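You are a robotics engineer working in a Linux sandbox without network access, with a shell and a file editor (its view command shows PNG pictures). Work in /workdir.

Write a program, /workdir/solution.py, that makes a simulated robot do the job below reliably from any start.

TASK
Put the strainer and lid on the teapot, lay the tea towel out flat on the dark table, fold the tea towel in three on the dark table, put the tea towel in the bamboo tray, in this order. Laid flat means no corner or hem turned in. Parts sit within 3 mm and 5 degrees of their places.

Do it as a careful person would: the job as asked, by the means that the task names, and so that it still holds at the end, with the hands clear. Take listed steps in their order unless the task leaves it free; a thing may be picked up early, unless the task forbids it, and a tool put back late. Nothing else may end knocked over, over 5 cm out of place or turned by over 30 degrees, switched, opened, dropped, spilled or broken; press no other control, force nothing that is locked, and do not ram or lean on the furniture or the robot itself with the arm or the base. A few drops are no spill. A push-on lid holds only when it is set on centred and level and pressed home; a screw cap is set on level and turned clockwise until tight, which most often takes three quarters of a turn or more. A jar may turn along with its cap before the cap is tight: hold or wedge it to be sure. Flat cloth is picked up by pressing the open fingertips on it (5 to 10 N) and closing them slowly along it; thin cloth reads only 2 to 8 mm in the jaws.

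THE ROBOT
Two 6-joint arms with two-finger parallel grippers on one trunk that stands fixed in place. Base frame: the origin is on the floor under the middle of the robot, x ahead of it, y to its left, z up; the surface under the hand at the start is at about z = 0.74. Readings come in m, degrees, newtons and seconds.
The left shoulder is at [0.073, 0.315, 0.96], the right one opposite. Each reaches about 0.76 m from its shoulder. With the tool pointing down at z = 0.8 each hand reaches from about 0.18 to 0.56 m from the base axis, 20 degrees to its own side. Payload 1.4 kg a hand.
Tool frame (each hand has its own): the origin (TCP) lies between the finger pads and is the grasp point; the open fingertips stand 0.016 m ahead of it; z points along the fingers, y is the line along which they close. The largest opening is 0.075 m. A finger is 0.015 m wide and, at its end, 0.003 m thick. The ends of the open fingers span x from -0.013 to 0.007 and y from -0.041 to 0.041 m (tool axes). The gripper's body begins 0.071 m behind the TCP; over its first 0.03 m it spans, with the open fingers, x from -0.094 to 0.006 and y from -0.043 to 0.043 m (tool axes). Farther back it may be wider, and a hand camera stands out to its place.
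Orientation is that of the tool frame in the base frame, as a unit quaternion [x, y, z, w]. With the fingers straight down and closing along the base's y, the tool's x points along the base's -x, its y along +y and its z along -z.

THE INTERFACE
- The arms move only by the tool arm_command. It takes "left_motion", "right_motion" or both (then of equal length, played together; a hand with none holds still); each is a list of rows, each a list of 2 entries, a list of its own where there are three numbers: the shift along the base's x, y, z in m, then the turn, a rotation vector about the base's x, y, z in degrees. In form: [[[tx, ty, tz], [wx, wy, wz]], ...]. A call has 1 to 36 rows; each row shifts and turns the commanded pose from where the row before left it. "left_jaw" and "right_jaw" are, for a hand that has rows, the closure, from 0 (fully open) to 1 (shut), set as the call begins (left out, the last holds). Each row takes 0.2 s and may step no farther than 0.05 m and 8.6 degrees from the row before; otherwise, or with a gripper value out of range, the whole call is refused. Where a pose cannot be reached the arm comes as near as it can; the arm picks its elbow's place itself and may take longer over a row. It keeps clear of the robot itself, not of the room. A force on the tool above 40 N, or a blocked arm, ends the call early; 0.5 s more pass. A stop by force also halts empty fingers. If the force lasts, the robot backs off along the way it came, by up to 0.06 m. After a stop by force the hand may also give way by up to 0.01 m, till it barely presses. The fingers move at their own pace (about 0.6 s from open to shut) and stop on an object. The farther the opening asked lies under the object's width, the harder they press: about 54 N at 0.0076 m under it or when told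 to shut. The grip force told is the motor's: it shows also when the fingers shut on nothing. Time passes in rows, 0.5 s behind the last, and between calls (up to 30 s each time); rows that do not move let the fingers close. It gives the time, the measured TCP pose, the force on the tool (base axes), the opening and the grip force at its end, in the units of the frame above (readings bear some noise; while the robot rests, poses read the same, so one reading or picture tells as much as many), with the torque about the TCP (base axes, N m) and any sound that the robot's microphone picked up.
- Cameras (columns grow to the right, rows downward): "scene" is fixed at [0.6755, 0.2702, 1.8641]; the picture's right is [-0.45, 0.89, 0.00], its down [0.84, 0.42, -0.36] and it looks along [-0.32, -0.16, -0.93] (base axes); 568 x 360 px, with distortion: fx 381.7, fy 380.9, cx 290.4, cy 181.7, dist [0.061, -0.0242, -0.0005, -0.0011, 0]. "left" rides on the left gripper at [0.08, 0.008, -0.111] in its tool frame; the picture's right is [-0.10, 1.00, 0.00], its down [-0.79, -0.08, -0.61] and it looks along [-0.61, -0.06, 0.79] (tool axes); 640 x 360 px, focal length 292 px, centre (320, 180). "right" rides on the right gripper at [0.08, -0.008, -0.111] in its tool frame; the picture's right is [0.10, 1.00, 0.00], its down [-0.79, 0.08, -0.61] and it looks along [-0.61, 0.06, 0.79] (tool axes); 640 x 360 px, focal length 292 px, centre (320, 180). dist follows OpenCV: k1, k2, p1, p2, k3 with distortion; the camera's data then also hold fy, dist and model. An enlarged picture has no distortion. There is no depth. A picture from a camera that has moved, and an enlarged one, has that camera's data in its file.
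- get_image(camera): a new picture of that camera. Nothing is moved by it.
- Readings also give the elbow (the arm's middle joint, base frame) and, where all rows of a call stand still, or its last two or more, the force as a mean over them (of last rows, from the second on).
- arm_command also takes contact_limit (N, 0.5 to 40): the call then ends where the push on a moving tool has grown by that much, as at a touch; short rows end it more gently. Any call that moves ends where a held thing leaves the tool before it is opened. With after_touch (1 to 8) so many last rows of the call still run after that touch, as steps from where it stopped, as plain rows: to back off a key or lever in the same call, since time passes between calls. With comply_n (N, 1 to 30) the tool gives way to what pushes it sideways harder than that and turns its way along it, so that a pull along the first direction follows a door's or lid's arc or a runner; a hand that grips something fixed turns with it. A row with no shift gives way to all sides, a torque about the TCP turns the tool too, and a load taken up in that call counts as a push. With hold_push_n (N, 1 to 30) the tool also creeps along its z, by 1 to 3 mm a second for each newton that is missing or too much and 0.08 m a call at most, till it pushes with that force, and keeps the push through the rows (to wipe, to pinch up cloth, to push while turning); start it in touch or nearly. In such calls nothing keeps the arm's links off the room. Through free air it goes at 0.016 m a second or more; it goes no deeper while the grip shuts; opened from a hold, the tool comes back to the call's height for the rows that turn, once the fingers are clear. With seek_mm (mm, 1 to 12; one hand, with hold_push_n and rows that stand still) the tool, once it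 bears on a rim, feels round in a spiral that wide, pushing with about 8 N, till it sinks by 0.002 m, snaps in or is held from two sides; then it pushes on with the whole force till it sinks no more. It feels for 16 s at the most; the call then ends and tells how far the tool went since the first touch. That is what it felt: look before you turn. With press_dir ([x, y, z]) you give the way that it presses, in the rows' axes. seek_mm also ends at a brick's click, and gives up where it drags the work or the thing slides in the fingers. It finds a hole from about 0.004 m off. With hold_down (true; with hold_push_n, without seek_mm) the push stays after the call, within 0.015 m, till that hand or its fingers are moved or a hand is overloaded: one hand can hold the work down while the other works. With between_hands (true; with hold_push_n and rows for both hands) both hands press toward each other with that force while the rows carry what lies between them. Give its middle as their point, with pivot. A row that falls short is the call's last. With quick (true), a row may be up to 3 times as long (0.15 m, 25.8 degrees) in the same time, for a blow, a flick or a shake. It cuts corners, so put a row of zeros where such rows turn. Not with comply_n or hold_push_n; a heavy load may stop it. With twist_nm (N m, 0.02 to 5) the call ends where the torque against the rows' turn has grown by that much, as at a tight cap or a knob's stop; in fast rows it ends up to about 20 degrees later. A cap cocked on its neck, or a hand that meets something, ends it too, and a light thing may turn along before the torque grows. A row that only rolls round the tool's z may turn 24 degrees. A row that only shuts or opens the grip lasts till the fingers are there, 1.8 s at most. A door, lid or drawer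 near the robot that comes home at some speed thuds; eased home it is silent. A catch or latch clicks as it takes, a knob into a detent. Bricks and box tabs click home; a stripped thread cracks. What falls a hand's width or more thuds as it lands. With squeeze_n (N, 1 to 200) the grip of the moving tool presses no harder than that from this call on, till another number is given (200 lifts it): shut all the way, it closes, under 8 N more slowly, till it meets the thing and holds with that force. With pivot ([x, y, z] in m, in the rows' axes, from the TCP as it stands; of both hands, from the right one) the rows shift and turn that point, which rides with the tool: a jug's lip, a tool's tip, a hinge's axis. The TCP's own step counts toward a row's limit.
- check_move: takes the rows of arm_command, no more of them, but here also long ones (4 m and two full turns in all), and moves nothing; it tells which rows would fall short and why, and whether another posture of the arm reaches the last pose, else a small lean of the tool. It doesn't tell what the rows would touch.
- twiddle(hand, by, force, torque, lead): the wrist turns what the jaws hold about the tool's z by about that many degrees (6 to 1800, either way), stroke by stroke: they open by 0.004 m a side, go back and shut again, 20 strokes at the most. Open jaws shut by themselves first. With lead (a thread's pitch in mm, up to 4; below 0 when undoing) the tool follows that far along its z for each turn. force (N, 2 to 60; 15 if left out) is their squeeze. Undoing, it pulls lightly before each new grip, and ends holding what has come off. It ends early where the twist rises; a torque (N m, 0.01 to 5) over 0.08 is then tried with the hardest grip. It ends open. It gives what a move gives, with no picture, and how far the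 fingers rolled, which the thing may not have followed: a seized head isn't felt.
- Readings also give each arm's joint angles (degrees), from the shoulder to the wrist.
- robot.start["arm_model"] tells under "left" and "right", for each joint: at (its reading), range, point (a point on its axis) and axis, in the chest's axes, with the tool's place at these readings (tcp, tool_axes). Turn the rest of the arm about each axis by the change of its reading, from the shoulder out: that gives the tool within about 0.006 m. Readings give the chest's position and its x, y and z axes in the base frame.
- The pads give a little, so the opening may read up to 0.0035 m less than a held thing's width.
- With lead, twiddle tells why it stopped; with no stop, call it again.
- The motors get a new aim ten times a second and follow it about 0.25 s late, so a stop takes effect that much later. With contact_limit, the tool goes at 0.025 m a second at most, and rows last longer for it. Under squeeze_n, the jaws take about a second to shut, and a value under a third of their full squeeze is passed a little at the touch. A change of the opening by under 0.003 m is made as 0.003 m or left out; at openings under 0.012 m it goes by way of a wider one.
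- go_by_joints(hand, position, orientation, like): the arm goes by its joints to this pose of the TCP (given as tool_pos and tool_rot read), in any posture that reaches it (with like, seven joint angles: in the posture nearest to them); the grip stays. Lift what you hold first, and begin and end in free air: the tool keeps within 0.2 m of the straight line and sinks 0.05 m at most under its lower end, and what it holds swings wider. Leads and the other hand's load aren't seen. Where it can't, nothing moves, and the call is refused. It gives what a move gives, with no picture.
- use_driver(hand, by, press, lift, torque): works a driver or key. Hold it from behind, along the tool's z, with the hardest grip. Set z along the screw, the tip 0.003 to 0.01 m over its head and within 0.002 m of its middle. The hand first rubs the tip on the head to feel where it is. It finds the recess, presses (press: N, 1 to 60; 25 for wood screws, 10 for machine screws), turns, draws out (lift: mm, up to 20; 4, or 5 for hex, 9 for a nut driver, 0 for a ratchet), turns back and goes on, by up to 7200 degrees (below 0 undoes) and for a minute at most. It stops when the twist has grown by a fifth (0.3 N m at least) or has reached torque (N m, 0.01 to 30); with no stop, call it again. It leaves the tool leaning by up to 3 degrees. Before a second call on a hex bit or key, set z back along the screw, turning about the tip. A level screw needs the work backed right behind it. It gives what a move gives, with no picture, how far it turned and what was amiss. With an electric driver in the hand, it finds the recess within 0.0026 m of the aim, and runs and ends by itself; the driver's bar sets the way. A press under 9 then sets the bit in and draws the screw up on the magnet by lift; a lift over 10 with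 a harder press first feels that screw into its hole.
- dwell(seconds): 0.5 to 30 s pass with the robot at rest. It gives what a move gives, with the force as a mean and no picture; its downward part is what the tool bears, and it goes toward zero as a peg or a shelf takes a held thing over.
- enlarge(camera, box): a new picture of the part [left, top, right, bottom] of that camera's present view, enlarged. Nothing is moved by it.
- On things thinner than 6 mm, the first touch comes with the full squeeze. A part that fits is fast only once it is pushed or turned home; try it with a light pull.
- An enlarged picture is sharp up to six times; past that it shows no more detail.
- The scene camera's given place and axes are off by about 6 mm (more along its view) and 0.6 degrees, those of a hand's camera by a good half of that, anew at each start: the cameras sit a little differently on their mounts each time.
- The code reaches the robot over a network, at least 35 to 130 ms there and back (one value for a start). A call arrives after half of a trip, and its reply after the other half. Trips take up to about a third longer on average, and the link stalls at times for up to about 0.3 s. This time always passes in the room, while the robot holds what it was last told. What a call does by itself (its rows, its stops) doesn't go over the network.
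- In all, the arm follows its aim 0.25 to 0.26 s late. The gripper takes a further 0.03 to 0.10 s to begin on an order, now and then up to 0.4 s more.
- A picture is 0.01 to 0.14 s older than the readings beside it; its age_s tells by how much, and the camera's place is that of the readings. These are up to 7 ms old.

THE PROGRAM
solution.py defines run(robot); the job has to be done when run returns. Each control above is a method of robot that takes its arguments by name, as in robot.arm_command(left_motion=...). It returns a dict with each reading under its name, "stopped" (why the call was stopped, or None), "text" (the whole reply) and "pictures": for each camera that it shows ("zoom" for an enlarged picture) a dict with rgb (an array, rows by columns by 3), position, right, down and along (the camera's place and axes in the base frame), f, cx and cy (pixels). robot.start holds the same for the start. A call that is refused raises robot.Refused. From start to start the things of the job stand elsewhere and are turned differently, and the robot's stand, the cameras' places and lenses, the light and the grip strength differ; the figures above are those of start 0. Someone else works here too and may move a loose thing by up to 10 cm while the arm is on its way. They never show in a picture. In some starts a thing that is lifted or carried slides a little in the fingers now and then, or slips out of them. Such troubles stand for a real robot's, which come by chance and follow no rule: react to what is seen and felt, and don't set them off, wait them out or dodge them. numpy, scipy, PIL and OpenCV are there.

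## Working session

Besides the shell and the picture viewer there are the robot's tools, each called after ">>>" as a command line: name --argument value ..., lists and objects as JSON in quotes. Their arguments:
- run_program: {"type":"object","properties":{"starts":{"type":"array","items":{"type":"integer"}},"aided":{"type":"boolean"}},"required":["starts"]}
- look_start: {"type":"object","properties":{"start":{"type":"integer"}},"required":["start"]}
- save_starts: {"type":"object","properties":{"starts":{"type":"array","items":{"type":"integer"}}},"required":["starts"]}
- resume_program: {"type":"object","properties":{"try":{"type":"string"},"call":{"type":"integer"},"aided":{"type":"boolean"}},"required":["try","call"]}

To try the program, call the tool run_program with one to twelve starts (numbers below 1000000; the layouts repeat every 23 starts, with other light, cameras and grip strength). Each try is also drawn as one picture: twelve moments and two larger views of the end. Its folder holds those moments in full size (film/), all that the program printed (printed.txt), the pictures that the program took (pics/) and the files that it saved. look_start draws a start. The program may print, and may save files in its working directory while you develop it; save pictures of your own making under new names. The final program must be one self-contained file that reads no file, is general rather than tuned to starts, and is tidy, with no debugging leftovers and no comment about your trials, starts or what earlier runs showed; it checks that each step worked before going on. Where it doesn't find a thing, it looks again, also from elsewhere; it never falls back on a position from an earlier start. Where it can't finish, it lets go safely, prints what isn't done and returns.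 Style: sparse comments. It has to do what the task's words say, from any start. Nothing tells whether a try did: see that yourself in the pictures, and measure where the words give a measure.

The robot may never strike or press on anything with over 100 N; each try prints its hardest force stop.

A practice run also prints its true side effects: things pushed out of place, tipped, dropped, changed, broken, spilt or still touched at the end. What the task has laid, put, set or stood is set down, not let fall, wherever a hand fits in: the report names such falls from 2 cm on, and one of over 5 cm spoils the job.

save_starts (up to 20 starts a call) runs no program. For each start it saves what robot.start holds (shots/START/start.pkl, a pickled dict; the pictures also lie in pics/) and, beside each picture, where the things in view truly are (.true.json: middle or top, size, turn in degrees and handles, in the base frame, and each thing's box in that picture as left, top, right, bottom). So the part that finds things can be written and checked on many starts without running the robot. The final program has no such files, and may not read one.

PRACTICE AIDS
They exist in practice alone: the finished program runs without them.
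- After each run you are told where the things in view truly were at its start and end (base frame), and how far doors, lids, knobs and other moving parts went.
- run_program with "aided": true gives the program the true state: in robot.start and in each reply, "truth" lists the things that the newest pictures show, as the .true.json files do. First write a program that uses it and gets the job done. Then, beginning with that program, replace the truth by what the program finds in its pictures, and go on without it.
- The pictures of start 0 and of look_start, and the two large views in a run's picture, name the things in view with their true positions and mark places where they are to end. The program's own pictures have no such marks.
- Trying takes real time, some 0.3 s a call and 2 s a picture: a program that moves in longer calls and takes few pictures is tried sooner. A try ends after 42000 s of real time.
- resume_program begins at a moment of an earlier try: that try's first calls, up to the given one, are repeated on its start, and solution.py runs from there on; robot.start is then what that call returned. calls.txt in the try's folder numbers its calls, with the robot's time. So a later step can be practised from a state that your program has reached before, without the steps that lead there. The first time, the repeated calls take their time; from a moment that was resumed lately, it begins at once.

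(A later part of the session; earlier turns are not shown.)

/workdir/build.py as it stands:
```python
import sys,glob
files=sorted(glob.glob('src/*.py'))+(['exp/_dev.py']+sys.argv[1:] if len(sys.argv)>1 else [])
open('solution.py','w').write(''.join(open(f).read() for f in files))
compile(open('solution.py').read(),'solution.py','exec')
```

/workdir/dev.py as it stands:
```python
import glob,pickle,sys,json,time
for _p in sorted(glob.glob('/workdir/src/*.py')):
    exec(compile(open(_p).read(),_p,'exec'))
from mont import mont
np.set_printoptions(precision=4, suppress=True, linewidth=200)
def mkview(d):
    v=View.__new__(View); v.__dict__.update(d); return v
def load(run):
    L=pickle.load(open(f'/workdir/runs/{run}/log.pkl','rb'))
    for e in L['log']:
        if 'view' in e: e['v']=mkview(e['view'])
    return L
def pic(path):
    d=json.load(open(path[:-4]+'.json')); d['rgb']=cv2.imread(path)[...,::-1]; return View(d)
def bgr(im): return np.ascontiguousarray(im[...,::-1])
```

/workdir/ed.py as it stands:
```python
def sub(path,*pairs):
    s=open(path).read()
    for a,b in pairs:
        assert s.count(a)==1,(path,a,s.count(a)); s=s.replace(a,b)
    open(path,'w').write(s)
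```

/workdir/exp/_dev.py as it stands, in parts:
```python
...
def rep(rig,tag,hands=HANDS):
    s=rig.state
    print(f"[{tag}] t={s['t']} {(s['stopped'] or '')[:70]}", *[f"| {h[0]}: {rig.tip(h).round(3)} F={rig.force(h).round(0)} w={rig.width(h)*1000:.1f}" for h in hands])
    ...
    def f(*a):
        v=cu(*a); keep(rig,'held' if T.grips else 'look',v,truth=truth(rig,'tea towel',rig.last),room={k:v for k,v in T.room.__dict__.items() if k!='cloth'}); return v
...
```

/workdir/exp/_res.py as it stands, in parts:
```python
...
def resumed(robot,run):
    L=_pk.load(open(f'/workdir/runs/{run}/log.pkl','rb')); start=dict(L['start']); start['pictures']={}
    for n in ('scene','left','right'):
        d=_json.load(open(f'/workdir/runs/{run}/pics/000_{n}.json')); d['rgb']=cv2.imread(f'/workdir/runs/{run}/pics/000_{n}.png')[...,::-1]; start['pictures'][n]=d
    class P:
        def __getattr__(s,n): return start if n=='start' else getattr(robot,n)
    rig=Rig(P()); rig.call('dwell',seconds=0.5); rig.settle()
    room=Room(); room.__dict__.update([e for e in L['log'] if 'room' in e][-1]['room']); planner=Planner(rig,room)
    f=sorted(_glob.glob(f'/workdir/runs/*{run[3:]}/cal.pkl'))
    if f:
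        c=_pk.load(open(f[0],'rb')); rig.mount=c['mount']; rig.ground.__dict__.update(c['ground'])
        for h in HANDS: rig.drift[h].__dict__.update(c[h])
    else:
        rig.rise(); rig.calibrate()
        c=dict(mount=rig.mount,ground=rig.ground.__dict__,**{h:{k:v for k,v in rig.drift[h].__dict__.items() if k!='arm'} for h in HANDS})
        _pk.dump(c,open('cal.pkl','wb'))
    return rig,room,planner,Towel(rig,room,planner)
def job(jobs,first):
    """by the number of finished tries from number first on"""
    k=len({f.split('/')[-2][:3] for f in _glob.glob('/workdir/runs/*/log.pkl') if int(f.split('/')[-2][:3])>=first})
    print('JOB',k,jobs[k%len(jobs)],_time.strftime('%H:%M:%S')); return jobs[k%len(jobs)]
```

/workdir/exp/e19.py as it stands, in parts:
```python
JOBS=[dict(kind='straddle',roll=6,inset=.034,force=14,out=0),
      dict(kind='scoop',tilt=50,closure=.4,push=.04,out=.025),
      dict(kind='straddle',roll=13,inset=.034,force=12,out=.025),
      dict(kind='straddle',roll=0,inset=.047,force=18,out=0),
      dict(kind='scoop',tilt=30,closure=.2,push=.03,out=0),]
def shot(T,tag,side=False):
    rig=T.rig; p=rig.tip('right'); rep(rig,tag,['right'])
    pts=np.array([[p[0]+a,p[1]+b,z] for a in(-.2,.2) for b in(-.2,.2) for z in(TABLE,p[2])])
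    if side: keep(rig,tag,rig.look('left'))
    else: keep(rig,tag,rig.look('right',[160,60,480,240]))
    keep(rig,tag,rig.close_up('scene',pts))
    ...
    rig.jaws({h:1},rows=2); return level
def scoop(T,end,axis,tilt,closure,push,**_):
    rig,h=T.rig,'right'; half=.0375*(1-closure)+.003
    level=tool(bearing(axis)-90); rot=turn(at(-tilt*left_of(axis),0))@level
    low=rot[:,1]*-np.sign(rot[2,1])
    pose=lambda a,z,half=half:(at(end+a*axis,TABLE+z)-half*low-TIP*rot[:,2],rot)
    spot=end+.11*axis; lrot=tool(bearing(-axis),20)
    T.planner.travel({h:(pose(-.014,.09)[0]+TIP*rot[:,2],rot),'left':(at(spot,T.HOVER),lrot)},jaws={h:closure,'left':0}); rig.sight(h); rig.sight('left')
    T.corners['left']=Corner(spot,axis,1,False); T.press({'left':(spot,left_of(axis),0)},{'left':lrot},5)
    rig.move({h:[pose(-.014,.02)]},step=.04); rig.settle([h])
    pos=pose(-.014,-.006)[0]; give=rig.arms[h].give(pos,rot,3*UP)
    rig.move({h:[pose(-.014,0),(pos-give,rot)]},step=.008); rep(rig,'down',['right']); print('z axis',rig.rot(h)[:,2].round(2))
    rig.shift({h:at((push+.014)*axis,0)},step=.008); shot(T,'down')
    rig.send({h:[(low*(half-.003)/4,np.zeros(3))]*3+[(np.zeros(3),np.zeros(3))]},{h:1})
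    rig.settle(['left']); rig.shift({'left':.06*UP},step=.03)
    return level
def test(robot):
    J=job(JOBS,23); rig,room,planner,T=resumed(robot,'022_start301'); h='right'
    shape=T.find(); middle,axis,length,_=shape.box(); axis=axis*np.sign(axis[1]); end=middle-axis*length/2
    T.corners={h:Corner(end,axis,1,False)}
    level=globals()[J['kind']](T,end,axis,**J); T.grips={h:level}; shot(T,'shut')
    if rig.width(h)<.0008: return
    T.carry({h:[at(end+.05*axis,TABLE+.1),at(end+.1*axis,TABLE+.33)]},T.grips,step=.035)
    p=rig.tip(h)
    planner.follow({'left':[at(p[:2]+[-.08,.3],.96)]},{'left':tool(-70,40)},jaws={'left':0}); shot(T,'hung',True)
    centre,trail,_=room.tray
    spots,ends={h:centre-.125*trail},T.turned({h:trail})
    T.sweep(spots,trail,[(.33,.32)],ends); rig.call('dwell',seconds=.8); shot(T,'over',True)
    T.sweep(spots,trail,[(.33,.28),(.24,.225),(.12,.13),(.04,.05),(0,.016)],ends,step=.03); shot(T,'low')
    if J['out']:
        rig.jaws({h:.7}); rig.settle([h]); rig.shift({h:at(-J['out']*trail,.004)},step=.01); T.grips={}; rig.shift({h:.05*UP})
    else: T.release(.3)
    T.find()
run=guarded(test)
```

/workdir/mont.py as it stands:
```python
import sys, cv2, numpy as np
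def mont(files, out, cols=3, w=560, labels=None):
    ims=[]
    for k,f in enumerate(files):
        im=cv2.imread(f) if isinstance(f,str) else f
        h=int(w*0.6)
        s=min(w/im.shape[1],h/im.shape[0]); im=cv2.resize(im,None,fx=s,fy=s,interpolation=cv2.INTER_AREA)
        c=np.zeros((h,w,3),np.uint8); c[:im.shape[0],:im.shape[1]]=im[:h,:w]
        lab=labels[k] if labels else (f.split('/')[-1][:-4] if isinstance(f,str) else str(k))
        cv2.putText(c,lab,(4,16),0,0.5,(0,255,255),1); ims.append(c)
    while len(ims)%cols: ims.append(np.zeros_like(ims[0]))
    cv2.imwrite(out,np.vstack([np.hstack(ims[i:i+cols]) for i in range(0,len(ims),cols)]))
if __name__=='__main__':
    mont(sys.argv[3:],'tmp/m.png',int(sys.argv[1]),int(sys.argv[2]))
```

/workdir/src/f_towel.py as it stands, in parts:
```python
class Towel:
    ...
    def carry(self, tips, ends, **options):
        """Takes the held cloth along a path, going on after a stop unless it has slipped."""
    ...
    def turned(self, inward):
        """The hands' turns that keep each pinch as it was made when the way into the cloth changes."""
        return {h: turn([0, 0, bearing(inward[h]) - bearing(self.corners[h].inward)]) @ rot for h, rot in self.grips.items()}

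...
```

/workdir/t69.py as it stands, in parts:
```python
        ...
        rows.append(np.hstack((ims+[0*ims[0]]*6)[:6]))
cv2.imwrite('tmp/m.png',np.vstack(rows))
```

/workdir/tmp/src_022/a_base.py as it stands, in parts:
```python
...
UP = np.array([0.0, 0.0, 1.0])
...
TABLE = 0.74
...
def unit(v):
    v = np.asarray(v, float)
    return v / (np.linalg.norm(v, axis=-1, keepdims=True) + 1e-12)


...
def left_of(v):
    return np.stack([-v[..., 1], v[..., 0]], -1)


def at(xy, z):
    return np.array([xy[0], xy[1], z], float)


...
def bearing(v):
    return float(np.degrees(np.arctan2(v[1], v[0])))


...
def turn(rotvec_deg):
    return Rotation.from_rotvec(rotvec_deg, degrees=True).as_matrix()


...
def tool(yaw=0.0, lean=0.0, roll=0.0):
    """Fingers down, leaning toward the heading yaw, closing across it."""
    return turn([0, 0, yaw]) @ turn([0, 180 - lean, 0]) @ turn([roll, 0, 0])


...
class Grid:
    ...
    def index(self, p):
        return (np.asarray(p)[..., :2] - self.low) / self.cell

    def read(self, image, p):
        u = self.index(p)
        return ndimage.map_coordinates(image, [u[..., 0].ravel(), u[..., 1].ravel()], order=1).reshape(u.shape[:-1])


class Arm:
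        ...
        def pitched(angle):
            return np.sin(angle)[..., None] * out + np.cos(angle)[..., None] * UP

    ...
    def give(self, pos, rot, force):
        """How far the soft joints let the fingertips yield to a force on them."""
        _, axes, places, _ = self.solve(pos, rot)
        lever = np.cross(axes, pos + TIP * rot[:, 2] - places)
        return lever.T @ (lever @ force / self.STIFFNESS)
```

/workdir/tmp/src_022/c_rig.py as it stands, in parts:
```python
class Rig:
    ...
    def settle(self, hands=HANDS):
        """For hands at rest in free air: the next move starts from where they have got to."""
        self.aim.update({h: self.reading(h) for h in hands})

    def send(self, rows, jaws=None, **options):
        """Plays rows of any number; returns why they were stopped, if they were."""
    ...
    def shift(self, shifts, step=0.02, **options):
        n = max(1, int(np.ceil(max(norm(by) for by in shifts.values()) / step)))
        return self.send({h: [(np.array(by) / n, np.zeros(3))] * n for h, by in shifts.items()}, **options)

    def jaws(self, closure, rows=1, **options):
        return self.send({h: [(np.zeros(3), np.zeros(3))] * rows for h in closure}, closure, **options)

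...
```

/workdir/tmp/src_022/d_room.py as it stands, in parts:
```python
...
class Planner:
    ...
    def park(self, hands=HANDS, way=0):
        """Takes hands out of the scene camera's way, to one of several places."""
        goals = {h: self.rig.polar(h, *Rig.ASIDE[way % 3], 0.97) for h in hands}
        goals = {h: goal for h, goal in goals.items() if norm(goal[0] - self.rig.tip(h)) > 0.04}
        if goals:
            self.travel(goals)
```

```bash
cd /workdir; sed -i "s/ground=rig.ground.__dict__/ground=dict(grain=rig.ground.grain)/" exp/_res.py; python3 build.py exp/_res.py exp/e19.py; for j in 0 1; do python3 t70.py $j; done; cat tmp/moves.txt | tail -22 | cut -c1-200
```

```text
z axis [ 0.01  0.1  -0.99]
[down] t=17.0  | r: [ 0.403 -0.086  0.701] F=[-0.  0.  0.] w=75.0
    SHUT r z=0.701 F=0 lean=6 open=75 w=8.0 
[shut] t=18.0  | r: [ 0.403 -0.086  0.701] F=[-0.  0.  0.] w=8.0
[hung] t=24.400000000000002  | r: [ 0.428 -0.005  1.07 ] F=[-0.  0.  0.] w=8.0
[over] t=27.200000000000003  | r: [ 0.655 -0.408  1.06 ] F=[-0.  0.  0.] w=8.0
[low] t=31.000000000000004  | r: [ 0.325 -0.408  0.756] F=[-0.  0.  0.] w=8.0
[down] t=21.2  | r: [ 0.415 -0.105  0.744] F=[-0.  0.  0.] w=45.0
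z axis [ 0.07  0.76 -0.64]
[down] t=23.2  | r: [ 0.42  -0.051  0.744] F=[-0.  0.  0.] w=45.0
[shut] t=25.6  | r: [ 0.419 -0.062  0.731] F=[-0.  0.  0.] w=8.0
[hung] t=30.400000000000006  | r: [ 0.428 -0.005  1.07 ] F=[-0.  0.  0.] w=8.0
[over] t=33.20000000000001  | r: [ 0.655 -0.408  1.06 ] F=[-0.  0.  0.] w=8.0
[low] t=37.000000000000014  | r: [ 0.325 -0.408  0.756] F=[-0.  0.  0.] w=8.0
41 t=36 n=14 | l tip=[0.187 0.539 0.97 ] lag=[ 0. -0. -0.] z=[-0. -0. -1.] F=[ 0. -1. -1.] w=75.0/0 | r tip=[ 0.187 -0.538  0.97 ] lag=[ 0. -0.  0.] z=[-0.  0. -1.] F=[-0.  0.  0.] w=52.5/0 
2 t=3 n=10 | l tip=[0.187 0.538 0.964] lag=[-0.  0.  0.] z=[ 0. -0. -1.] F=[ 0. -1. -1.] w=75.1/0 | r tip=[ 0.187 -0.538  0.964] lag=[-0.  0.  0.] z=[ 0. -0. -1.] F=[-0.  0.  0.] w=75.1/0 
9 t=5 n=7 | l tip=[0.356 0.352 0.954] lag=[-0. -0.  0.] z=[ 0. -0. -1.] F=[ 0. -1. -1.] w=75.0/0 | r tip=[ 0.356 -0.352  0.954] lag=[-0.  0.  0.] z=[ 0.  0. -1.] F=[-0.  0.  0.] w=75.0/0 
12 t=6 n=3 | l tip=[0.415 0.238 0.914] lag=[-0. -0.  0.] z=[ 0. -0. -1.] F=[ 0. -1. -1.] w=75.0/0 | r tip=[ 0.415 -0.237  0.914] lag=[-0.  0.  0.] z=[ 0.  0. -1.] F=[-0.  0.  0.] w=75.0/0 
15 t=7 n=3 | l tip=[0.441 0.123 0.884] lag=[-0. -0.  0.] z=[ 0. -0. -1.] F=[ 0. -1. -1.] w=75.0/0 | r tip=[ 0.441 -0.122  0.884] lag=[-0.  0.  0.] z=[ 0.  0. -1.] F=[-0.  0.  0.] w=75.0/0 
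18 t=10 n=12 | l tip=[0.187 0.538 0.97 ] lag=[-0. -0.  0.] z=[ 0. -0. -1.] F=[ 0. -1. -1.] w=75.0/0 | r tip=[ 0.187 -0.538  0.97 ] lag=[-0.  0.  0.] z=[ 0. -0. -1.] F=[-0.  0.  0.] w=75.0/0 
19 t=15 n=24 | l tip=[0.429 0.005 0.86 ] lag=[ 0. -0.  0.] z=[-0.  -0.3 -0.9] F=[ 0. -1. -1.] w=75.0/0 | r tip=[ 0.419 -0.102  0.849] lag=[-0.  0. -0.] z=[ 0.1  0.8 -0.6] F=[-0.  0.  0.] w=45.0/0 
22 t=17 n=3 | l tip=[0.429 0.005 0.762] lag=[0. 0. 0.] z=[-0.  -0.3 -0.9] F=[ 0. -1. -1.] w=75.0/0 
23 t=19 n=7 | l tip=[0.419 0.014 0.717] lag=[ 0.  0. -0.] z=[-0.  -0.3 -0.9] F=[ 0. -1. -1.] w=75.0/0 
24 t=20 n=2 | r tip=[ 0.419 -0.102  0.78 ] lag=[0. 0. 0.] z=[ 0.1  0.8 -0.6] F=[-0.  0.  0.] w=45.0/0 
25 t=21 n=5 | r tip=[ 0.415 -0.105  0.744] lag=[0. 0. 0.] z=[ 0.1  0.8 -0.6] F=[-0.  0.  0.] w=45.0/0 
26 t=23 n=7 | r tip=[ 0.42  -0.051  0.744] lag=[ 0.  0. -0.] z=[ 0.1  0.8 -0.6] F=[-0.  0.  0.] w=45.0/0 
29 t=25 n=4 | r tip=[ 0.419 -0.062  0.731] lag=[ 0.  0. -0.] z=[ 0.1  0.8 -0.6] F=[-0.  0.  0.] w=8.0/0 
30 t=26 n=2 | l tip=[0.419 0.014 0.777] lag=[ 0.  0. -0.] z=[-0.  -0.3 -0.9] F=[ 0. -1. -1.] w=75.0/0 
33 t=28 n=10 | r tip=[ 0.428 -0.005  1.07 ] lag=[ 0.  0. -0.] z=[ 0.4  0.5 -0.8] F=[-0.  0.  0.] w=8.0/0 
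34 t=30 n=8 | l tip=[0.348 0.295 0.96 ] lag=[ 0.  0. -0.] z=[ 0.2 -0.3 -0.9] F=[ 0. -1. -1.] w=75.0/0 
37 t=33 n=11 | r tip=[ 0.655 -0.408  1.06 ] lag=[ 0.  0. -0.] z=[ 0.7 -0.3 -0.6] F=[-0.  0.  0.] w=8.0/0 
41 t=37 n=16 | r tip=[ 0.325 -0.408  0.756] lag=[-0.  0. -0.] z=[ 0. -0. -1.] F=[-0.  0.  0.] w=8.0/0 
44 t=38 n=1 | r tip=[ 0.325 -0.408  0.756] lag=[ 0.  0. -0.] z=[ 0. -0. -1.] F=[-0.  0.  0.] w=22.5/0 
45 t=39 n=3 | r tip=[ 0.3   -0.408  0.76 ] lag=[ 0.  0. -0.] z=[ 0. -0. -1.] F=[-0.  0.  0.] w=22.5/0 
46 t=40 n=3 | r tip=[ 0.3   -0.408  0.81 ] lag=[-0.  0.  0.] z=[ 0. -0. -1.] F=[-0.  0.  0.] w=22.5/0 
47 t=44 n=17 | l tip=[0.187 0.538 0.97 ] lag=[ 0. -0. -0.] z=[-0. -0. -1.] F=[ 0. -1. -1.] w=75.0/0 | r tip=[ 0.187 -0.538  0.97 ] lag=[-0. -0.  0.] z=[ 0.  0. -1.] F=[-0.  0.  0.] w=22.5/0 
```

```bash
cd /workdir; python3 - <<'E'
from ed import sub
sub('exp/e19.py',("""    T.carry({h:[at(end+.05*axis,TABLE+.1),at(end+.1*axis,TABLE+.33)]},T.grips,step=.035)
""","""    def pitched(way,lean): return {h:turn(at(-lean*left_of(way),0))@T.turned({h:way})[h]}
    T.carry({h:[at(end+.03*axis,TABLE+.08),at(end+.07*axis,TABLE+.2)]},pitched(axis,15),step=.035)
    top=end+.09*axis+[.03,0]
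    T.carry({h:[at(top,TABLE+.33)]},pitched(unit(top-rig.arms[h].base),45),step=.035)
"""),("""[(.33,.32)],ends)""","""[(.33,.32)],pitched(trail,55))"""))
E
python3 build.py exp/_res.py exp/e19.py; rm tmp/moves.txt; python3 t70.py 0;  tail -12 tmp/moves.txt | cut -c1-200
```

```text
z axis [ 0.01  0.1  -0.99]
[down] t=17.0  | r: [ 0.403 -0.086  0.701] F=[-0.  0.  0.] w=75.0
    SHUT r z=0.701 F=0 lean=6 open=75 w=8.0 
[shut] t=18.0  | r: [ 0.403 -0.086  0.701] F=[-0.  0.  0.] w=8.0
[hung] t=25.200000000000006  | r: [ 0.457 -0.015  1.07 ] F=[-0.  0.  0.] w=8.0
[over] t=27.800000000000008  | r: [ 0.655 -0.408  1.06 ] F=[-0.  0.  0.] w=8.0
[low] t=31.60000000000001  | r: [ 0.325 -0.408  0.756] F=[-0.  0.  0.] w=8.0
19 t=13 n=13 | r tip=[ 0.422 -0.071  0.86 ] lag=[ 0. -0.  0.] z=[ 0.   0.1 -1. ] F=[-0.  0.  0.] w=75.0/0 
21 t=14 n=3 | r tip=[ 0.422 -0.071  0.766] lag=[-0.  0. -0.] z=[ 0.   0.1 -1. ] F=[-0.  0.  0.] w=75.0/0 
22 t=17 n=10 | r tip=[ 0.403 -0.086  0.701] lag=[0. 0. 0.] z=[ 0.   0.1 -1. ] F=[-0.  0.  0.] w=75.0/0 
25 t=18 n=2 | r tip=[ 0.403 -0.086  0.701] lag=[ 0.  0. -0.] z=[ 0.   0.1 -1. ] F=[-0.  0.  0.] w=8.0/0 
28 t=20 n=8 | r tip=[ 0.426 -0.035  0.94 ] lag=[ 0.  0. -0.] z=[ 0.1  0.4 -0.9] F=[-0.  0.  0.] w=8.0/0 
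29 t=22 n=4 | r tip=[ 0.457 -0.015  1.07 ] lag=[ 0.  0. -0.] z=[ 0.4  0.5 -0.8] F=[-0.  0.  0.] w=8.0/0 
30 t=25 n=15 | l tip=[0.377 0.285 0.96 ] lag=[0. 0. 0.] z=[ 0.2 -0.5 -0.8] F=[ 0. -1. -1.] w=75.0/0 
33 t=28 n=10 | r tip=[ 0.655 -0.408  1.06 ] lag=[ 0.  0. -0.] z=[ 0.7 -0.1 -0.7] F=[-0.  0.  0.] w=8.0/0 
37 t=32 n=16 | r tip=[ 0.325 -0.408  0.756] lag=[ 0.  0. -0.] z=[-0. -0. -1.] F=[-0.  0.  0.] w=8.0/0 
40 t=32 n=1 | r tip=[ 0.325 -0.408  0.756] lag=[ 0.  0. -0.] z=[-0. -0. -1.] F=[-0.  0.  0.] w=52.5/0 
41 t=34 n=3 | r tip=[ 0.325 -0.408  0.811] lag=[0. 0. 0.] z=[-0. -0. -1.] F=[-0.  0.  0.] w=52.5/0 
42 t=37 n=14 | l tip=[0.187 0.538 0.97 ] lag=[ 0. -0.  0.] z=[ 0. -0. -1.] F=[ 0. -1. -1.] w=75.0/0 | r tip=[ 0.187 -0.538  0.97 ] lag=[0. 0. 0.] z=[-0. -0. -1.] F=[-0.  0.  0.] w=52.5/0 
```

>>> resume_program --try "runs/022_start301" --call 194 --aided true

```text
start 301: the program ran to its end; ended at 329 s after 46 calls; force stops 0; side effects: none; picture: runs/023_start301/film.png
truly, at the start (base frame, m): teapot middle [0.479, 0.326, 0.778], turned -41.0 degrees; tea strainer middle [0.296, 0.349, 0.77], turned 75.0 degrees; teapot lid middle [0.348, 0.034, 0.757], turned -171.0 degrees; tea towel middle [0.514, -0.111, 0.76], its own corners [[0.525, 0.004, 0.741], [0.471, -0.075, 0.741], [0.538, -0.246, 0.743], [0.532, -0.143, 0.782]], 21% lying open; dark table top [0.535, -0.05, 0.74], turned -90.0 degrees; towel tray top [0.46, -0.41, 0.746], turned -90.0 degrees; bamboo tray middle [0.46, -0.41, 0.751], turned -90.0 degrees
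truly, at the end (base frame, m): teapot middle [0.479, 0.326, 0.778], turned -41.0 degrees; tea strainer middle [0.479, 0.326, 0.796], turned 70.0 degrees; teapot lid middle [0.479, 0.325, 0.836], turned -121.0 degrees; tea towel middle [0.474, -0.391, 0.756], its own corners [[0.606, -0.416, 0.752], [0.345, -0.353, 0.77], [0.407, -0.417, 0.749], [0.642, -0.37, 0.767]], 29% lying open; dark table top [0.535, -0.05, 0.74], turned -90.0 degrees; towel tray top [0.46, -0.41, 0.746], turned -90.0 degrees; bamboo tray middle [0.46, -0.41, 0.751], turned -90.0 degrees
```

>>> resume_program --try "runs/022_start301" --call 194 --aided true

```text
start 301: the program ran to its end; ended at 320 s after 35 calls; force stops 1, the hardest at 40 N; side effects: none; picture: runs/024_start301/film.png
truly, at the start (base frame, m): teapot middle [0.479, 0.326, 0.778], turned -41.0 degrees; tea strainer middle [0.296, 0.349, 0.77], turned 75.0 degrees; teapot lid middle [0.348, 0.034, 0.757], turned -171.0 degrees; tea towel middle [0.514, -0.111, 0.76], its own corners [[0.525, 0.004, 0.741], [0.471, -0.075, 0.741], [0.538, -0.246, 0.743], [0.532, -0.143, 0.782]], 21% lying open; dark table top [0.535, -0.05, 0.74], turned -90.0 degrees; towel tray top [0.46, -0.41, 0.746], turned -90.0 degrees; bamboo tray middle [0.46, -0.41, 0.751], turned -90.0 degrees
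truly, at the end (base frame, m): teapot middle [0.479, 0.326, 0.778], turned -41.0 degrees; tea strainer middle [0.479, 0.326, 0.796], turned 70.0 degrees; teapot lid middle [0.479, 0.325, 0.836], turned -121.0 degrees; tea towel middle [0.473, -0.404, 0.751], its own corners [[0.629, -0.361, 0.762], [0.36, -0.382, 0.747], [0.319, -0.453, 0.747], [0.616, -0.467, 0.747]], 32% lying open; dark table top [0.535, -0.05, 0.74], turned -90.0 degrees; towel tray top [0.46, -0.41, 0.746], turned -90.0 degrees; bamboo tray middle [0.46, -0.41, 0.751], turned -90.0 degrees
```

>>> resume_program --try "runs/022_start301" --call 194 --aided true

```text
start 301: the program ran to its end; ended at 314 s after 30 calls; force stops 0; side effects: none; picture: runs/025_start301/film.png
truly, at the start (base frame, m): teapot middle [0.479, 0.326, 0.778], turned -41.0 degrees; tea strainer middle [0.296, 0.349, 0.77], turned 75.0 degrees; teapot lid middle [0.348, 0.034, 0.757], turned -171.0 degrees; tea towel middle [0.514, -0.111, 0.76], its own corners [[0.525, 0.004, 0.741], [0.471, -0.075, 0.741], [0.538, -0.246, 0.743], [0.532, -0.143, 0.782]], 21% lying open; dark table top [0.535, -0.05, 0.74], turned -90.0 degrees; towel tray top [0.46, -0.41, 0.746], turned -90.0 degrees; bamboo tray middle [0.46, -0.41, 0.751], turned -90.0 degrees
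truly, at the end (base frame, m): teapot middle [0.479, 0.326, 0.778], turned -41.0 degrees; tea strainer middle [0.479, 0.326, 0.796], turned 70.0 degrees; teapot lid middle [0.479, 0.325, 0.836], turned -121.0 degrees; tea towel middle [0.479, -0.39, 0.752], its own corners [[0.62, -0.346, 0.756], [0.331, -0.341, 0.747], [0.416, -0.465, 0.747], [0.576, -0.261, 0.741]], 41% lying open; dark table top [0.535, -0.05, 0.74], turned -90.0 degrees; towel tray top [0.46, -0.41, 0.746], turned -90.0 degrees; bamboo tray middle [0.46, -0.41, 0.751], turned -90.0 degrees
```

```bash
cd /workdir; for r in runs/02[3-9]*; do echo $r; cut -c1-150 $r/log.txt; done
```

```text
runs/023_start301
JOB 0 {'kind': 'straddle', 'roll': 6, 'inset': 0.034, 'force': 14, 'out': 0} 01:52:10
LOOK 0 t=296 real=1485 call=20 area=0.040 box=[0.303 0.141] faults=None 
    truth [[0.39, 0.191, 0.763], [0.362, -0.092, 0.745], [0.5, -0.107, 0.741], [0.523, 0.182, 0.741]] open 0.34 top 0.764
z axis [ 0.07  0.14 -0.99]
[down] t=304.6  | r: [ 0.421 -0.071  0.741] F=[ 3.  2. 20.] w=74.5
    SHUT r z=0.741 F=20 lean=9 open=74 w=3.0 
[shut] t=306.3  | r: [ 0.42  -0.08   0.738] F=[-0. -2. 17.] w=3.0
[hung] t=313.8  | r: [ 0.458 -0.018  1.06 ] F=[ 1. -1. -0.] w=2.8
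[over] t=318.0  | r: [ 0.654 -0.41   1.056] F=[ 2. -0.  1.] w=2.8
[low] t=322.1  | r: [ 0.332 -0.409  0.754] F=[-0.  1.  3.] w=2.6
LOOK 1 t=328 real=1698 call=46 area=0.034 box=[0.324 0.134] faults=None 
    truth [[0.606, -0.416, 0.752], [0.345, -0.353, 0.77], [0.407, -0.417, 0.749], [0.642, -0.37, 0.767]] open 0.29 top 0.78
runs/024_start301
JOB 1 {'kind': 'scoop', 'tilt': 50, 'closure': 0.4, 'push': 0.04, 'out': 0.025} 01:57:54
LOOK 0 t=281 real=6 call=3 area=0.040 box=[0.303 0.141] faults=None 
    truth [[0.39, 0.191, 0.763], [0.362, -0.092, 0.745], [0.5, -0.107, 0.741], [0.523, 0.182, 0.741]] open 0.34 top 0.764
[down] t=293.8  | r: [ 0.418 -0.101  0.757] F=[-3. -2.  6.] w=44.6
z axis [ 0.06  0.78 -0.62]
[down] t=296.0 stopped in row 7 (right hand): the force on the tool passed its limit  | r: [ 0.433 -0.077  0.759] F=[ 2. -2.  1.] w=44.8
[shut] t=298.5  | r: [ 0.433 -0.083  0.749] F=[-0.  1.  2.] w=2.9
[hung] t=304.0  | r: [ 0.46  -0.019  1.059] F=[ 0. -1. -1.] w=2.9
[over] t=308.2  | r: [ 0.65  -0.405  1.056] F=[-4.  2. -2.] w=3.0
[low] t=312.2  | r: [ 0.336 -0.405  0.762] F=[-2.  0.  7.] w=3.0
LOOK 1 t=320 real=274 call=35 area=0.039 box=[0.303 0.146] faults=None 
    truth [[0.629, -0.361, 0.762], [0.36, -0.382, 0.747], [0.319, -0.453, 0.747], [0.616, -0.467, 0.747]] open 0.32 top 0.768
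runs/025_start301
JOB 2 {'kind': 'straddle', 'roll': 13, 'inset': 0.034, 'force': 12, 'out': 0.025} 02:03:10
LOOK 0 t=281 real=7 call=3 area=0.040 box=[0.303 0.141] faults=None 
    truth [[0.39, 0.191, 0.763], [0.362, -0.092, 0.745], [0.5, -0.107, 0.741], [0.523, 0.182, 0.741]] open 0.34 top 0.764
z axis [ 0.06  0.26 -0.96]
[down] t=288.9  | r: [ 0.42  -0.072  0.746] F=[ 3.  1. 17.] w=74.5
    SHUT r z=0.746 F=17 lean=16 open=74 w=2.5 
[shut] t=290.4  | r: [ 0.426 -0.081  0.743] F=[ 1. -3. 16.] w=2.5
[hung] t=297.6  | r: [ 0.456 -0.015  1.059] F=[2. 0. 1.] w=2.2
[over] t=301.9  | r: [ 0.649 -0.403  1.052] F=[-1.  0. -0.] w=2.2
[low] t=305.9  | r: [ 0.326 -0.406  0.755] F=[-1.  2.  2.] w=2.3
LOOK 1 t=313 real=211 call=30 area=0.049 box=[0.299 0.232] faults=None 
    truth [[0.62, -0.346, 0.756], [0.331, -0.341, 0.747], [0.416, -0.465, 0.747], [0.576, -0.261, 0.741]] open 0.41 top 0.778
```

```bash
cd /workdir
cat > t71.py <<'E'
# montage of resumed experiments: python3 t71.py run...
from dev import *
import os
W=int(os.environ.get('W',310)); C=int(os.environ.get('C',6)); rows=[]
for r in sys.argv[1:]:
    L=load([f.split('/')[-1] for f in glob.glob(f'runs/{r}*')][0])['log'][int(os.environ.get('S',1)):]
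    ims=[]
    for e in L:
        if 'v' not in e: continue
        im=cv2.resize(bgr(e['v'].rgb),(W,int(W*.58)),interpolation=cv2.INTER_AREA); cv2.putText(im,r+' '+e['tag'],(3,13),0,.45,(0,255,255),1); ims.append(im)
    for i in range(0,len(ims),C): rows.append(np.hstack((ims[i:i+C]+[0*ims[0]]*C)[:C]))
cv2.imwrite('tmp/m.png',np.vstack(rows))
E
python3 t71.py 023 024 025
```

```text
(no output)
```

View /workdir/tmp/m.png

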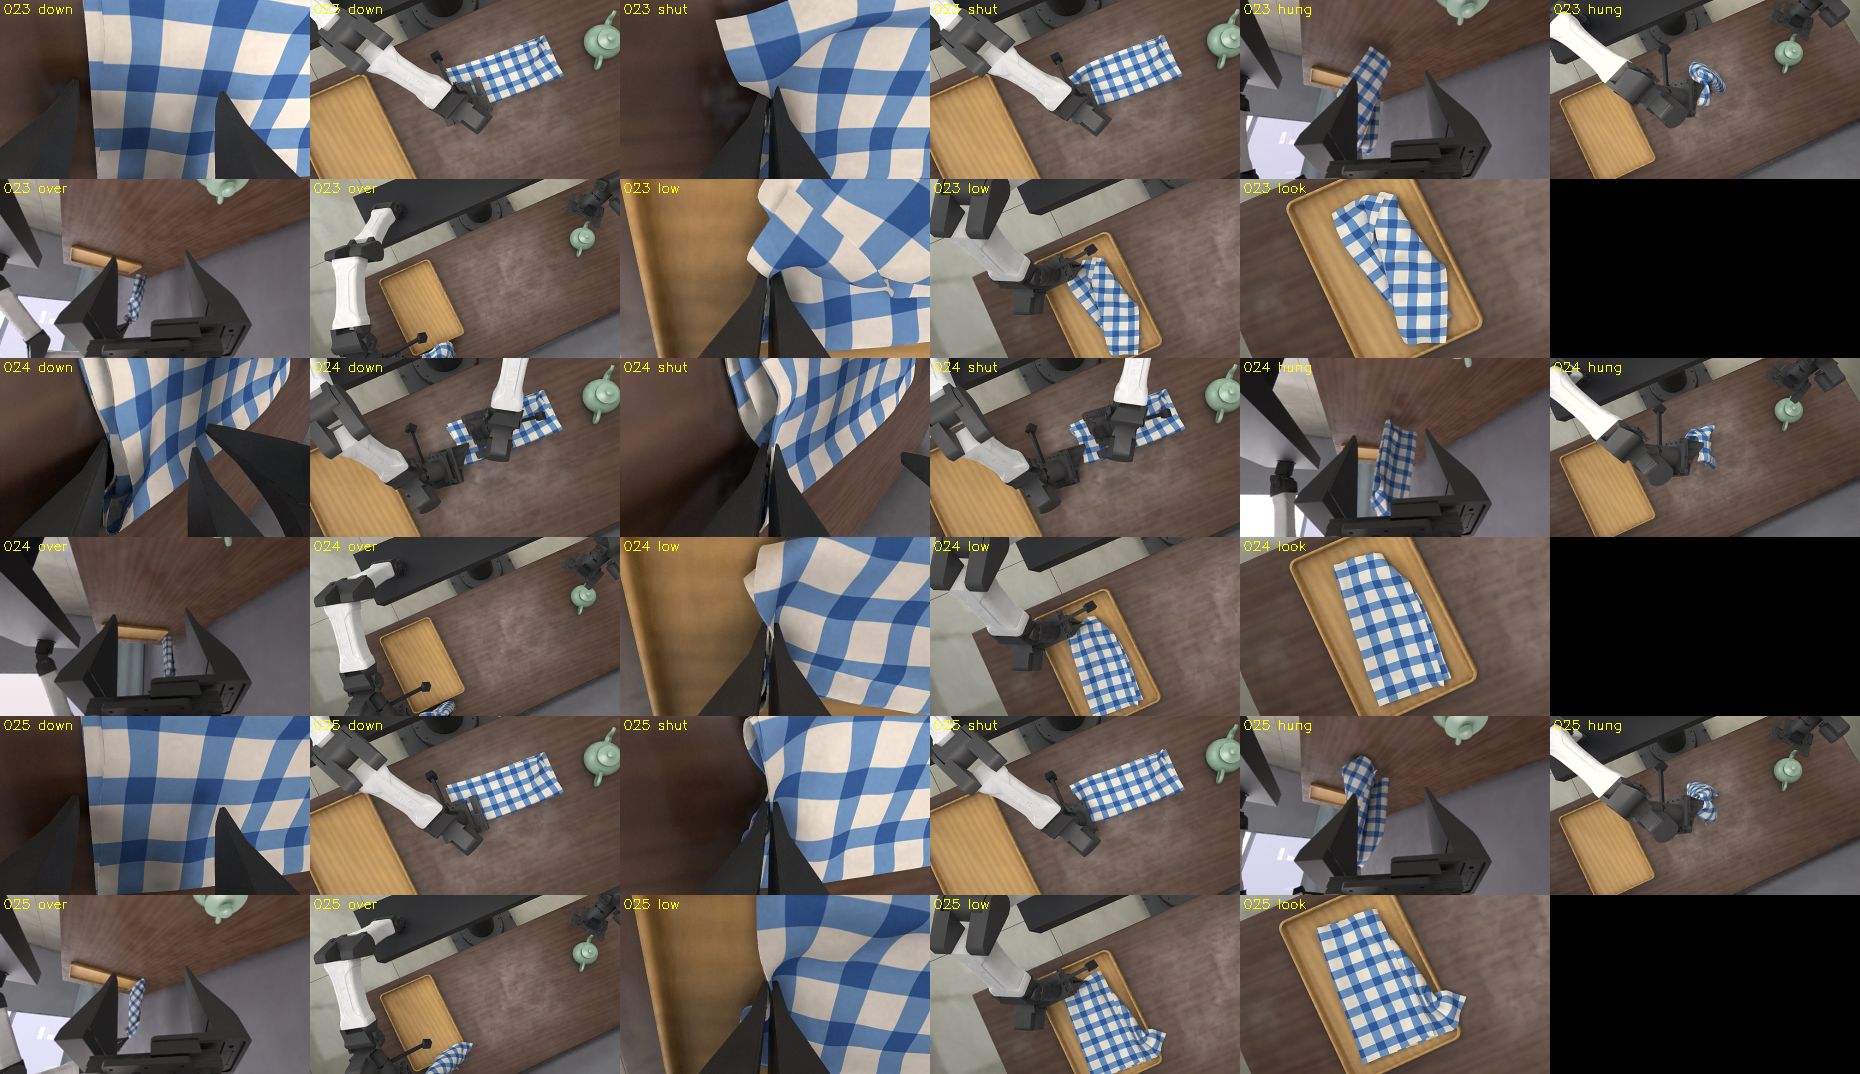

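```bash
cd /workdir; sed -n 4,9p runs/024_start301/moves.txt | cut -c1-250
python3 - <<'E'
from ed import sub
s=open('exp/e19.py').read()
a=s.index('JOBS='); b=s.index('def shot')
s=s[:a]+'''JOBS=[dict(kind='scoop',tilt=62,closure=.1,push=.03,hold=0,lean=35,back=.03,out=.02),
      dict(kind='scoop',tilt=52,closure=.1,push=.03,hold=1,lean=20,back=0,out=.02),
      dict(kind='scoop',tilt=42,closure=.2,push=.03,hold=1,lean=55,back=.05,out=.02),]
'''+s[b:]
open('exp/e19.py','w').write(s)
sub('exp/e19.py',("def scoop(T,end,axis,tilt,closure,push,**_):","def scoop(T,end,axis,tilt,closure,push,hold,**_):"),
("spot=end+.11*axis; lrot=tool(bearing(-axis),20)","spot=end+.125*axis; lrot=tool(bearing(-axis),25)"),
("give=rig.arms[h].give(pos,rot,3*UP)","give=rig.arms[h].give(pos,rot,1*UP)"),
("    rig.shift({h:at((push+.014)*axis,0)},step=.008); shot(T,'down')\n    rig.send({h:[(low*(half-.003)/4,np.zeros(3))]*3+[(np.zeros(3),np.zeros(3))]},{h:1})\n",
"""    for k in range(2):
        rig.shift({h:at((push+.014)/2*axis,0)},step=.005,**(dict(hold_push_n=1,press_dir=[0,0,-1]) if hold else {})); rep(rig,'push',['right'])
    shot(T,'down'); rig.settle([h]); rig.jaws({h:1},rows=2)
"""),
("job(JOBS,23)","job(JOBS,26)"),("rig.arms[h].base),45)","rig.arms[h].base),min(45,J['lean']))"),("pitched(trail,55)","pitched(trail,J['lean'])"),
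("[(.33,.28),(.24,.225),(.12,.13),(.04,.05),(0,.016)]","[(.33,.28),(.24,.225),(.12,.13)]+([(.035,.085),(.02+J['back'],.022),(0,.016)] if J['back'] else [(.04,.05),(0,.016)])"))
E
python3 build.py exp/_res.py exp/e19.py; for j in 0 2; do python3 t70.py $j; done
```

```text
9 t=292 n=2 | r tip=[ 0.418 -0.103  0.78 ] lag=[ 2.  1. -0.] z=[ 0.1  0.8 -0.6] F=[-0. -0.  2.] w=44.8/0 
10 t=294 n=5 | r tip=[ 0.418 -0.101  0.757] lag=[ -3.  -3. -13.] z=[ 0.1  0.8 -0.6] F=[-3. -2.  6.] w=44.6/0 
11 t=296 n=7 | r tip=[ 0.433 -0.077  0.759] lag=[-13.  25. -16.] z=[ 0.1  0.8 -0.6] F=[ 2. -2.  1.] w=44.8/0 STOP stopped in row 7 (right hand): the force on the tool passed its limit at 40 N (the readings are from after the stop); the commanded pose
14 t=298 n=4 | r tip=[ 0.433 -0.083  0.749] lag=[-0. -4. -3.] z=[ 0.1  0.8 -0.6] F=[-1.  0.  2.] w=2.9/56 
15 t=298 n=2 | l tip=[0.428 0.005 0.799] lag=[ 0. -1.  7.] z=[-0.  -0.4 -0.9] F=[-3.  2. -2.] w=75.0/0 
18 t=300 n=6 | r tip=[ 0.422 -0.049  0.909] lag=[ 3. 14. 30.] z=[ 0.2  0.6 -0.8] F=[ -0.  -2. -10.] w=2.9/57 
[down] t=13.6  | r: [ 0.418 -0.102  0.763] F=[-0.  0.  0.] w=67.5
z axis [ 0.08  0.88 -0.47]
[push] t=15.2  | r: [ 0.42  -0.08   0.762] F=[-0.  0.  0.] w=67.5
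[push] t=16.8  | r: [ 0.422 -0.059  0.762] F=[-0.  0.  0.] w=67.5
[down] t=16.8  | r: [ 0.422 -0.059  0.762] F=[-0.  0.  0.] w=67.5
    SHUT r z=0.762 F=0 lean=62 open=68 w=8.0 
[shut] t=18.8  | r: [ 0.422 -0.059  0.762] F=[-0.  0.  0.] w=8.0
[hung] t=24.000000000000004  | r: [ 0.458 -0.015  1.07 ] F=[-0.  0.  0.] w=8.0
[over] t=26.600000000000005  | r: [ 0.655 -0.408  1.06 ] F=[-0.  0.  0.] w=8.0
[low] t=30.60000000000001  | r: [ 0.325 -0.408  0.756] F=[-0.  0.  0.] w=8.0
[down] t=13.8  | r: [ 0.419 -0.095  0.753] F=[-0.  0.  0.] w=60.0
z axis [ 0.06  0.67 -0.74]
[push] t=15.4  | r: [ 0.421 -0.073  0.752] F=[-0.  0.  0.] w=60.0
[push] t=17.0  | r: [ 0.423 -0.052  0.752] F=[-0.  0.  0.] w=60.0
[down] t=17.0  | r: [ 0.423 -0.052  0.752] F=[-0.  0.  0.] w=60.0
    SHUT r z=0.752 F=0 lean=42 open=60 w=8.0 
[shut] t=19.0  | r: [ 0.423 -0.052  0.752] F=[-0.  0.  0.] w=8.0
[hung] t=24.200000000000003  | r: [ 0.458 -0.015  1.07 ] F=[-0.  0.  0.] w=8.0
[over] t=26.800000000000004  | r: [ 0.655 -0.408  1.06 ] F=[-0.  0.  0.] w=8.0
[low] t=31.000000000000007  | r: [ 0.325 -0.408  0.756] F=[-0.  0.  0.] w=8.0
```

```bash
cd /workdir; python3 - <<'E'
from ed import sub
sub('exp/e19.py',("rig.shift({'left':.06*UP},step=.03)","rig.shift({'left':.04*UP},step=.03); T.planner.park(['left'])"))
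E
python3 build.py exp/_res.py exp/e19.py; python3 t70.py 1 | tail -2
```

```text
[over] t=33.400000000000006  | r: [ 0.655 -0.408  1.06 ] F=[-0.  0.  0.] w=8.0
[low] t=37.20000000000001  | r: [ 0.325 -0.408  0.756] F=[-0.  0.  0.] w=8.0
```

>>> resume_program --try "runs/022_start301" --call 194 --aided true

```text
start 301: the program ran to its end; ended at 332 s after 37 calls; force stops 0; side effects: none; picture: runs/026_start301/film.png
truly, at the start (base frame, m): teapot middle [0.479, 0.326, 0.778], turned -41.0 degrees; tea strainer middle [0.296, 0.349, 0.77], turned 75.0 degrees; teapot lid middle [0.348, 0.034, 0.757], turned -171.0 degrees; tea towel middle [0.514, -0.111, 0.76], its own corners [[0.525, 0.004, 0.741], [0.471, -0.075, 0.741], [0.538, -0.246, 0.743], [0.532, -0.143, 0.782]], 21% lying open; dark table top [0.535, -0.05, 0.74], turned -90.0 degrees; towel tray top [0.46, -0.41, 0.746], turned -90.0 degrees; bamboo tray middle [0.46, -0.41, 0.751], turned -90.0 degrees
truly, at the end (base frame, m): teapot middle [0.479, 0.326, 0.778], turned -41.0 degrees; tea strainer middle [0.479, 0.326, 0.796], turned 70.0 degrees; teapot lid middle [0.479, 0.325, 0.836], turned -121.0 degrees; tea towel middle [0.436, -0.399, 0.752], its own corners [[0.594, -0.36, 0.762], [0.303, -0.325, 0.747], [0.287, -0.451, 0.751], [0.572, -0.419, 0.747]], 34% lying open; dark table top [0.535, -0.05, 0.74], turned -90.0 degrees; towel tray top [0.46, -0.41, 0.746], turned -90.0 degrees; bamboo tray middle [0.46, -0.41, 0.751], turned -90.0 degrees
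```

>>> resume_program --try "runs/022_start301" --call 194 --aided true

```text
start 301: the program ran to its end; ended at 328 s after 37 calls; force stops 0; side effects: none; picture: runs/027_start301/film.png
truly, at the start (base frame, m): teapot middle [0.479, 0.326, 0.778], turned -41.0 degrees; tea strainer middle [0.296, 0.349, 0.77], turned 75.0 degrees; teapot lid middle [0.348, 0.034, 0.757], turned -171.0 degrees; tea towel middle [0.514, -0.111, 0.76], its own corners [[0.525, 0.004, 0.741], [0.471, -0.075, 0.741], [0.538, -0.246, 0.743], [0.532, -0.143, 0.782]], 21% lying open; dark table top [0.535, -0.05, 0.74], turned -90.0 degrees; towel tray top [0.46, -0.41, 0.746], turned -90.0 degrees; bamboo tray middle [0.46, -0.41, 0.751], turned -90.0 degrees
truly, at the end (base frame, m): teapot middle [0.479, 0.326, 0.778], turned -41.0 degrees; tea strainer middle [0.479, 0.326, 0.796], turned 70.0 degrees; teapot lid middle [0.479, 0.325, 0.836], turned -121.0 degrees; tea towel middle [0.445, -0.4, 0.75], its own corners [[0.598, -0.348, 0.765], [0.303, -0.328, 0.747], [0.299, -0.454, 0.75], [0.594, -0.454, 0.747]], 34% lying open; dark table top [0.535, -0.05, 0.74], turned -90.0 degrees; towel tray top [0.46, -0.41, 0.746], turned -90.0 degrees; bamboo tray middle [0.46, -0.41, 0.751], turned -90.0 degrees
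```

>>> resume_program --try "runs/022_start301" --call 194 --aided true

```text
start 301: the program ran to its end; ended at 327 s after 37 calls; force stops 0; side effects: none; picture: runs/028_start301/film.png
truly, at the start (base frame, m): teapot middle [0.479, 0.326, 0.778], turned -41.0 degrees; tea strainer middle [0.296, 0.349, 0.77], turned 75.0 degrees; teapot lid middle [0.348, 0.034, 0.757], turned -171.0 degrees; tea towel middle [0.514, -0.111, 0.76], its own corners [[0.525, 0.004, 0.741], [0.471, -0.075, 0.741], [0.538, -0.246, 0.743], [0.532, -0.143, 0.782]], 21% lying open; dark table top [0.535, -0.05, 0.74], turned -90.0 degrees; towel tray top [0.46, -0.41, 0.746], turned -90.0 degrees; bamboo tray middle [0.46, -0.41, 0.751], turned -90.0 degrees
truly, at the end (base frame, m): teapot middle [0.479, 0.326, 0.778], turned -41.0 degrees; tea strainer middle [0.479, 0.326, 0.796], turned 70.0 degrees; teapot lid middle [0.479, 0.325, 0.836], turned -121.0 degrees; tea towel middle [0.435, -0.403, 0.75], its own corners [[0.58, -0.327, 0.756], [0.287, -0.342, 0.748], [0.287, -0.452, 0.75], [0.581, -0.469, 0.747]], 34% lying open; dark table top [0.535, -0.05, 0.74], turned -90.0 degrees; towel tray top [0.46, -0.41, 0.746], turned -90.0 degrees; bamboo tray middle [0.46, -0.41, 0.751], turned -90.0 degrees
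```

```bash
cd /workdir; for r in runs/02[6-9]*; do echo $r; grep -v 'LOOK 0' $r/log.txt | cut -c1-150 ; done; python3 t71.py 026 027 028
```

```text
runs/026_start301
JOB 0 {'kind': 'scoop', 'tilt': 62, 'closure': 0.1, 'push': 0.03, 'hold': 0, 'lean': 35, 'back': 0.03, 'out': 0.02} 02:13:20
    truth [[0.39, 0.191, 0.763], [0.362, -0.092, 0.745], [0.5, -0.107, 0.741], [0.523, 0.182, 0.741]] open 0.34 top 0.764
[down] t=292.6  | r: [ 0.419 -0.101  0.771] F=[-4. -1.  4.] w=67.6
z axis [ 0.08  0.89 -0.46]
[push] t=294.2  | r: [ 0.426 -0.083  0.772] F=[-2. -1.  3.] w=67.8
[push] t=295.8  | r: [ 0.429 -0.063  0.772] F=[-1. -3.  4.] w=67.7
[down] t=295.8  | r: [ 0.429 -0.063  0.772] F=[-1. -3.  4.] w=67.7
    SHUT r z=0.772 F=4 lean=63 open=68 w=3.8 
[shut] t=303.5  | r: [ 0.423 -0.058  0.763] F=[ 0. -0.  0.] w=3.8
[hung] t=310.7  | r: [ 0.452 -0.011  1.053] F=[-0. -1. -1.] w=3.8
[over] t=314.8  | r: [ 0.645 -0.401  1.048] F=[-2.  1. -1.] w=3.8
[low] t=319.1  | r: [ 0.349 -0.411  0.756] F=[ 6. -2.  5.] w=3.8
LOOK 1 t=331 real=376 call=37 area=0.041 box=[0.309 0.147] faults=None 
    truth [[0.594, -0.36, 0.762], [0.303, -0.325, 0.747], [0.287, -0.451, 0.751], [0.572, -0.419, 0.747]] open 0.34 top 0.774
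runs/027_start301
JOB 1 {'kind': 'scoop', 'tilt': 52, 'closure': 0.1, 'push': 0.03, 'hold': 1, 'lean': 20, 'back': 0, 'out': 0.02} 02:20:15
    truth [[0.39, 0.191, 0.763], [0.362, -0.092, 0.745], [0.5, -0.107, 0.741], [0.523, 0.182, 0.741]] open 0.34 top 0.764
[down] t=293.4  | r: [ 0.419 -0.096  0.768] F=[-5. -1.  5.] w=67.6
z axis [ 0.07  0.79 -0.6 ]
[push] t=295.0  | r: [ 0.426 -0.086  0.768] F=[-5. -6.  6.] w=67.6
[push] t=296.6  | r: [ 0.426 -0.055  0.768] F=[-2. -2.  4.] w=67.8
[down] t=296.6  | r: [ 0.426 -0.055  0.768] F=[-2. -2.  4.] w=67.8
    SHUT r z=0.768 F=4 lean=52 open=68 w=3.6 
[shut] t=304.2  | r: [ 0.423 -0.053  0.76 ] F=[-1. -0.  0.] w=3.6
[hung] t=311.5  | r: [ 0.457 -0.016  1.056] F=[ 0. -1.  0.] w=3.5
[over] t=315.8  | r: [ 0.648 -0.405  1.05 ] F=[-4.  1. -2.] w=3.5
[low] t=319.8  | r: [ 0.336 -0.409  0.756] F=[-1.  2.  6.] w=3.5
LOOK 1 t=327 real=346 call=37 area=0.041 box=[0.303 0.143] faults=None 
    truth [[0.598, -0.348, 0.765], [0.303, -0.328, 0.747], [0.299, -0.454, 0.75], [0.594, -0.454, 0.747]] open 0.34 top 0.768
runs/028_start301
JOB 2 {'kind': 'scoop', 'tilt': 42, 'closure': 0.2, 'push': 0.03, 'hold': 1, 'lean': 55, 'back': 0.05, 'out': 0.02} 02:26:46
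    truth [[0.39, 0.191, 0.763], [0.362, -0.092, 0.745], [0.5, -0.107, 0.741], [0.523, 0.182, 0.741]] open 0.34 top 0.764
[down] t=293.1  | r: [ 0.421 -0.094  0.759] F=[-4. -2.  4.] w=59.8
z axis [ 0.06  0.67 -0.74]
[push] t=294.6  | r: [ 0.424 -0.074  0.76 ] F=[ 1. -1.  1.] w=59.8
[push] t=296.2  | r: [ 0.424 -0.051  0.76 ] F=[-3. -1.  3.] w=59.8
[down] t=296.2  | r: [ 0.424 -0.051  0.76 ] F=[-3. -1.  3.] w=59.8
    SHUT r z=0.760 F=3 lean=42 open=60 w=3.8 
[shut] t=303.9  | r: [ 0.424 -0.051  0.755] F=[-2. -1.  1.] w=3.8
[hung] t=310.9  | r: [ 0.457 -0.016  1.057] F=[ 1. -0. -1.] w=3.8
[over] t=315.1  | r: [ 0.648 -0.405  1.049] F=[-3.  1. -1.] w=3.6
[low] t=319.5  | r: [ 0.346 -0.411  0.76 ] F=[4. 0. 6.] w=3.6
LOOK 1 t=327 real=287 call=37 area=0.041 box=[0.298 0.145] faults=None 
    truth [[0.58, -0.327, 0.756], [0.287, -0.342, 0.748], [0.287, -0.452, 0.75], [0.581, -0.469, 0.747]] open 0.34 top 0.771
```

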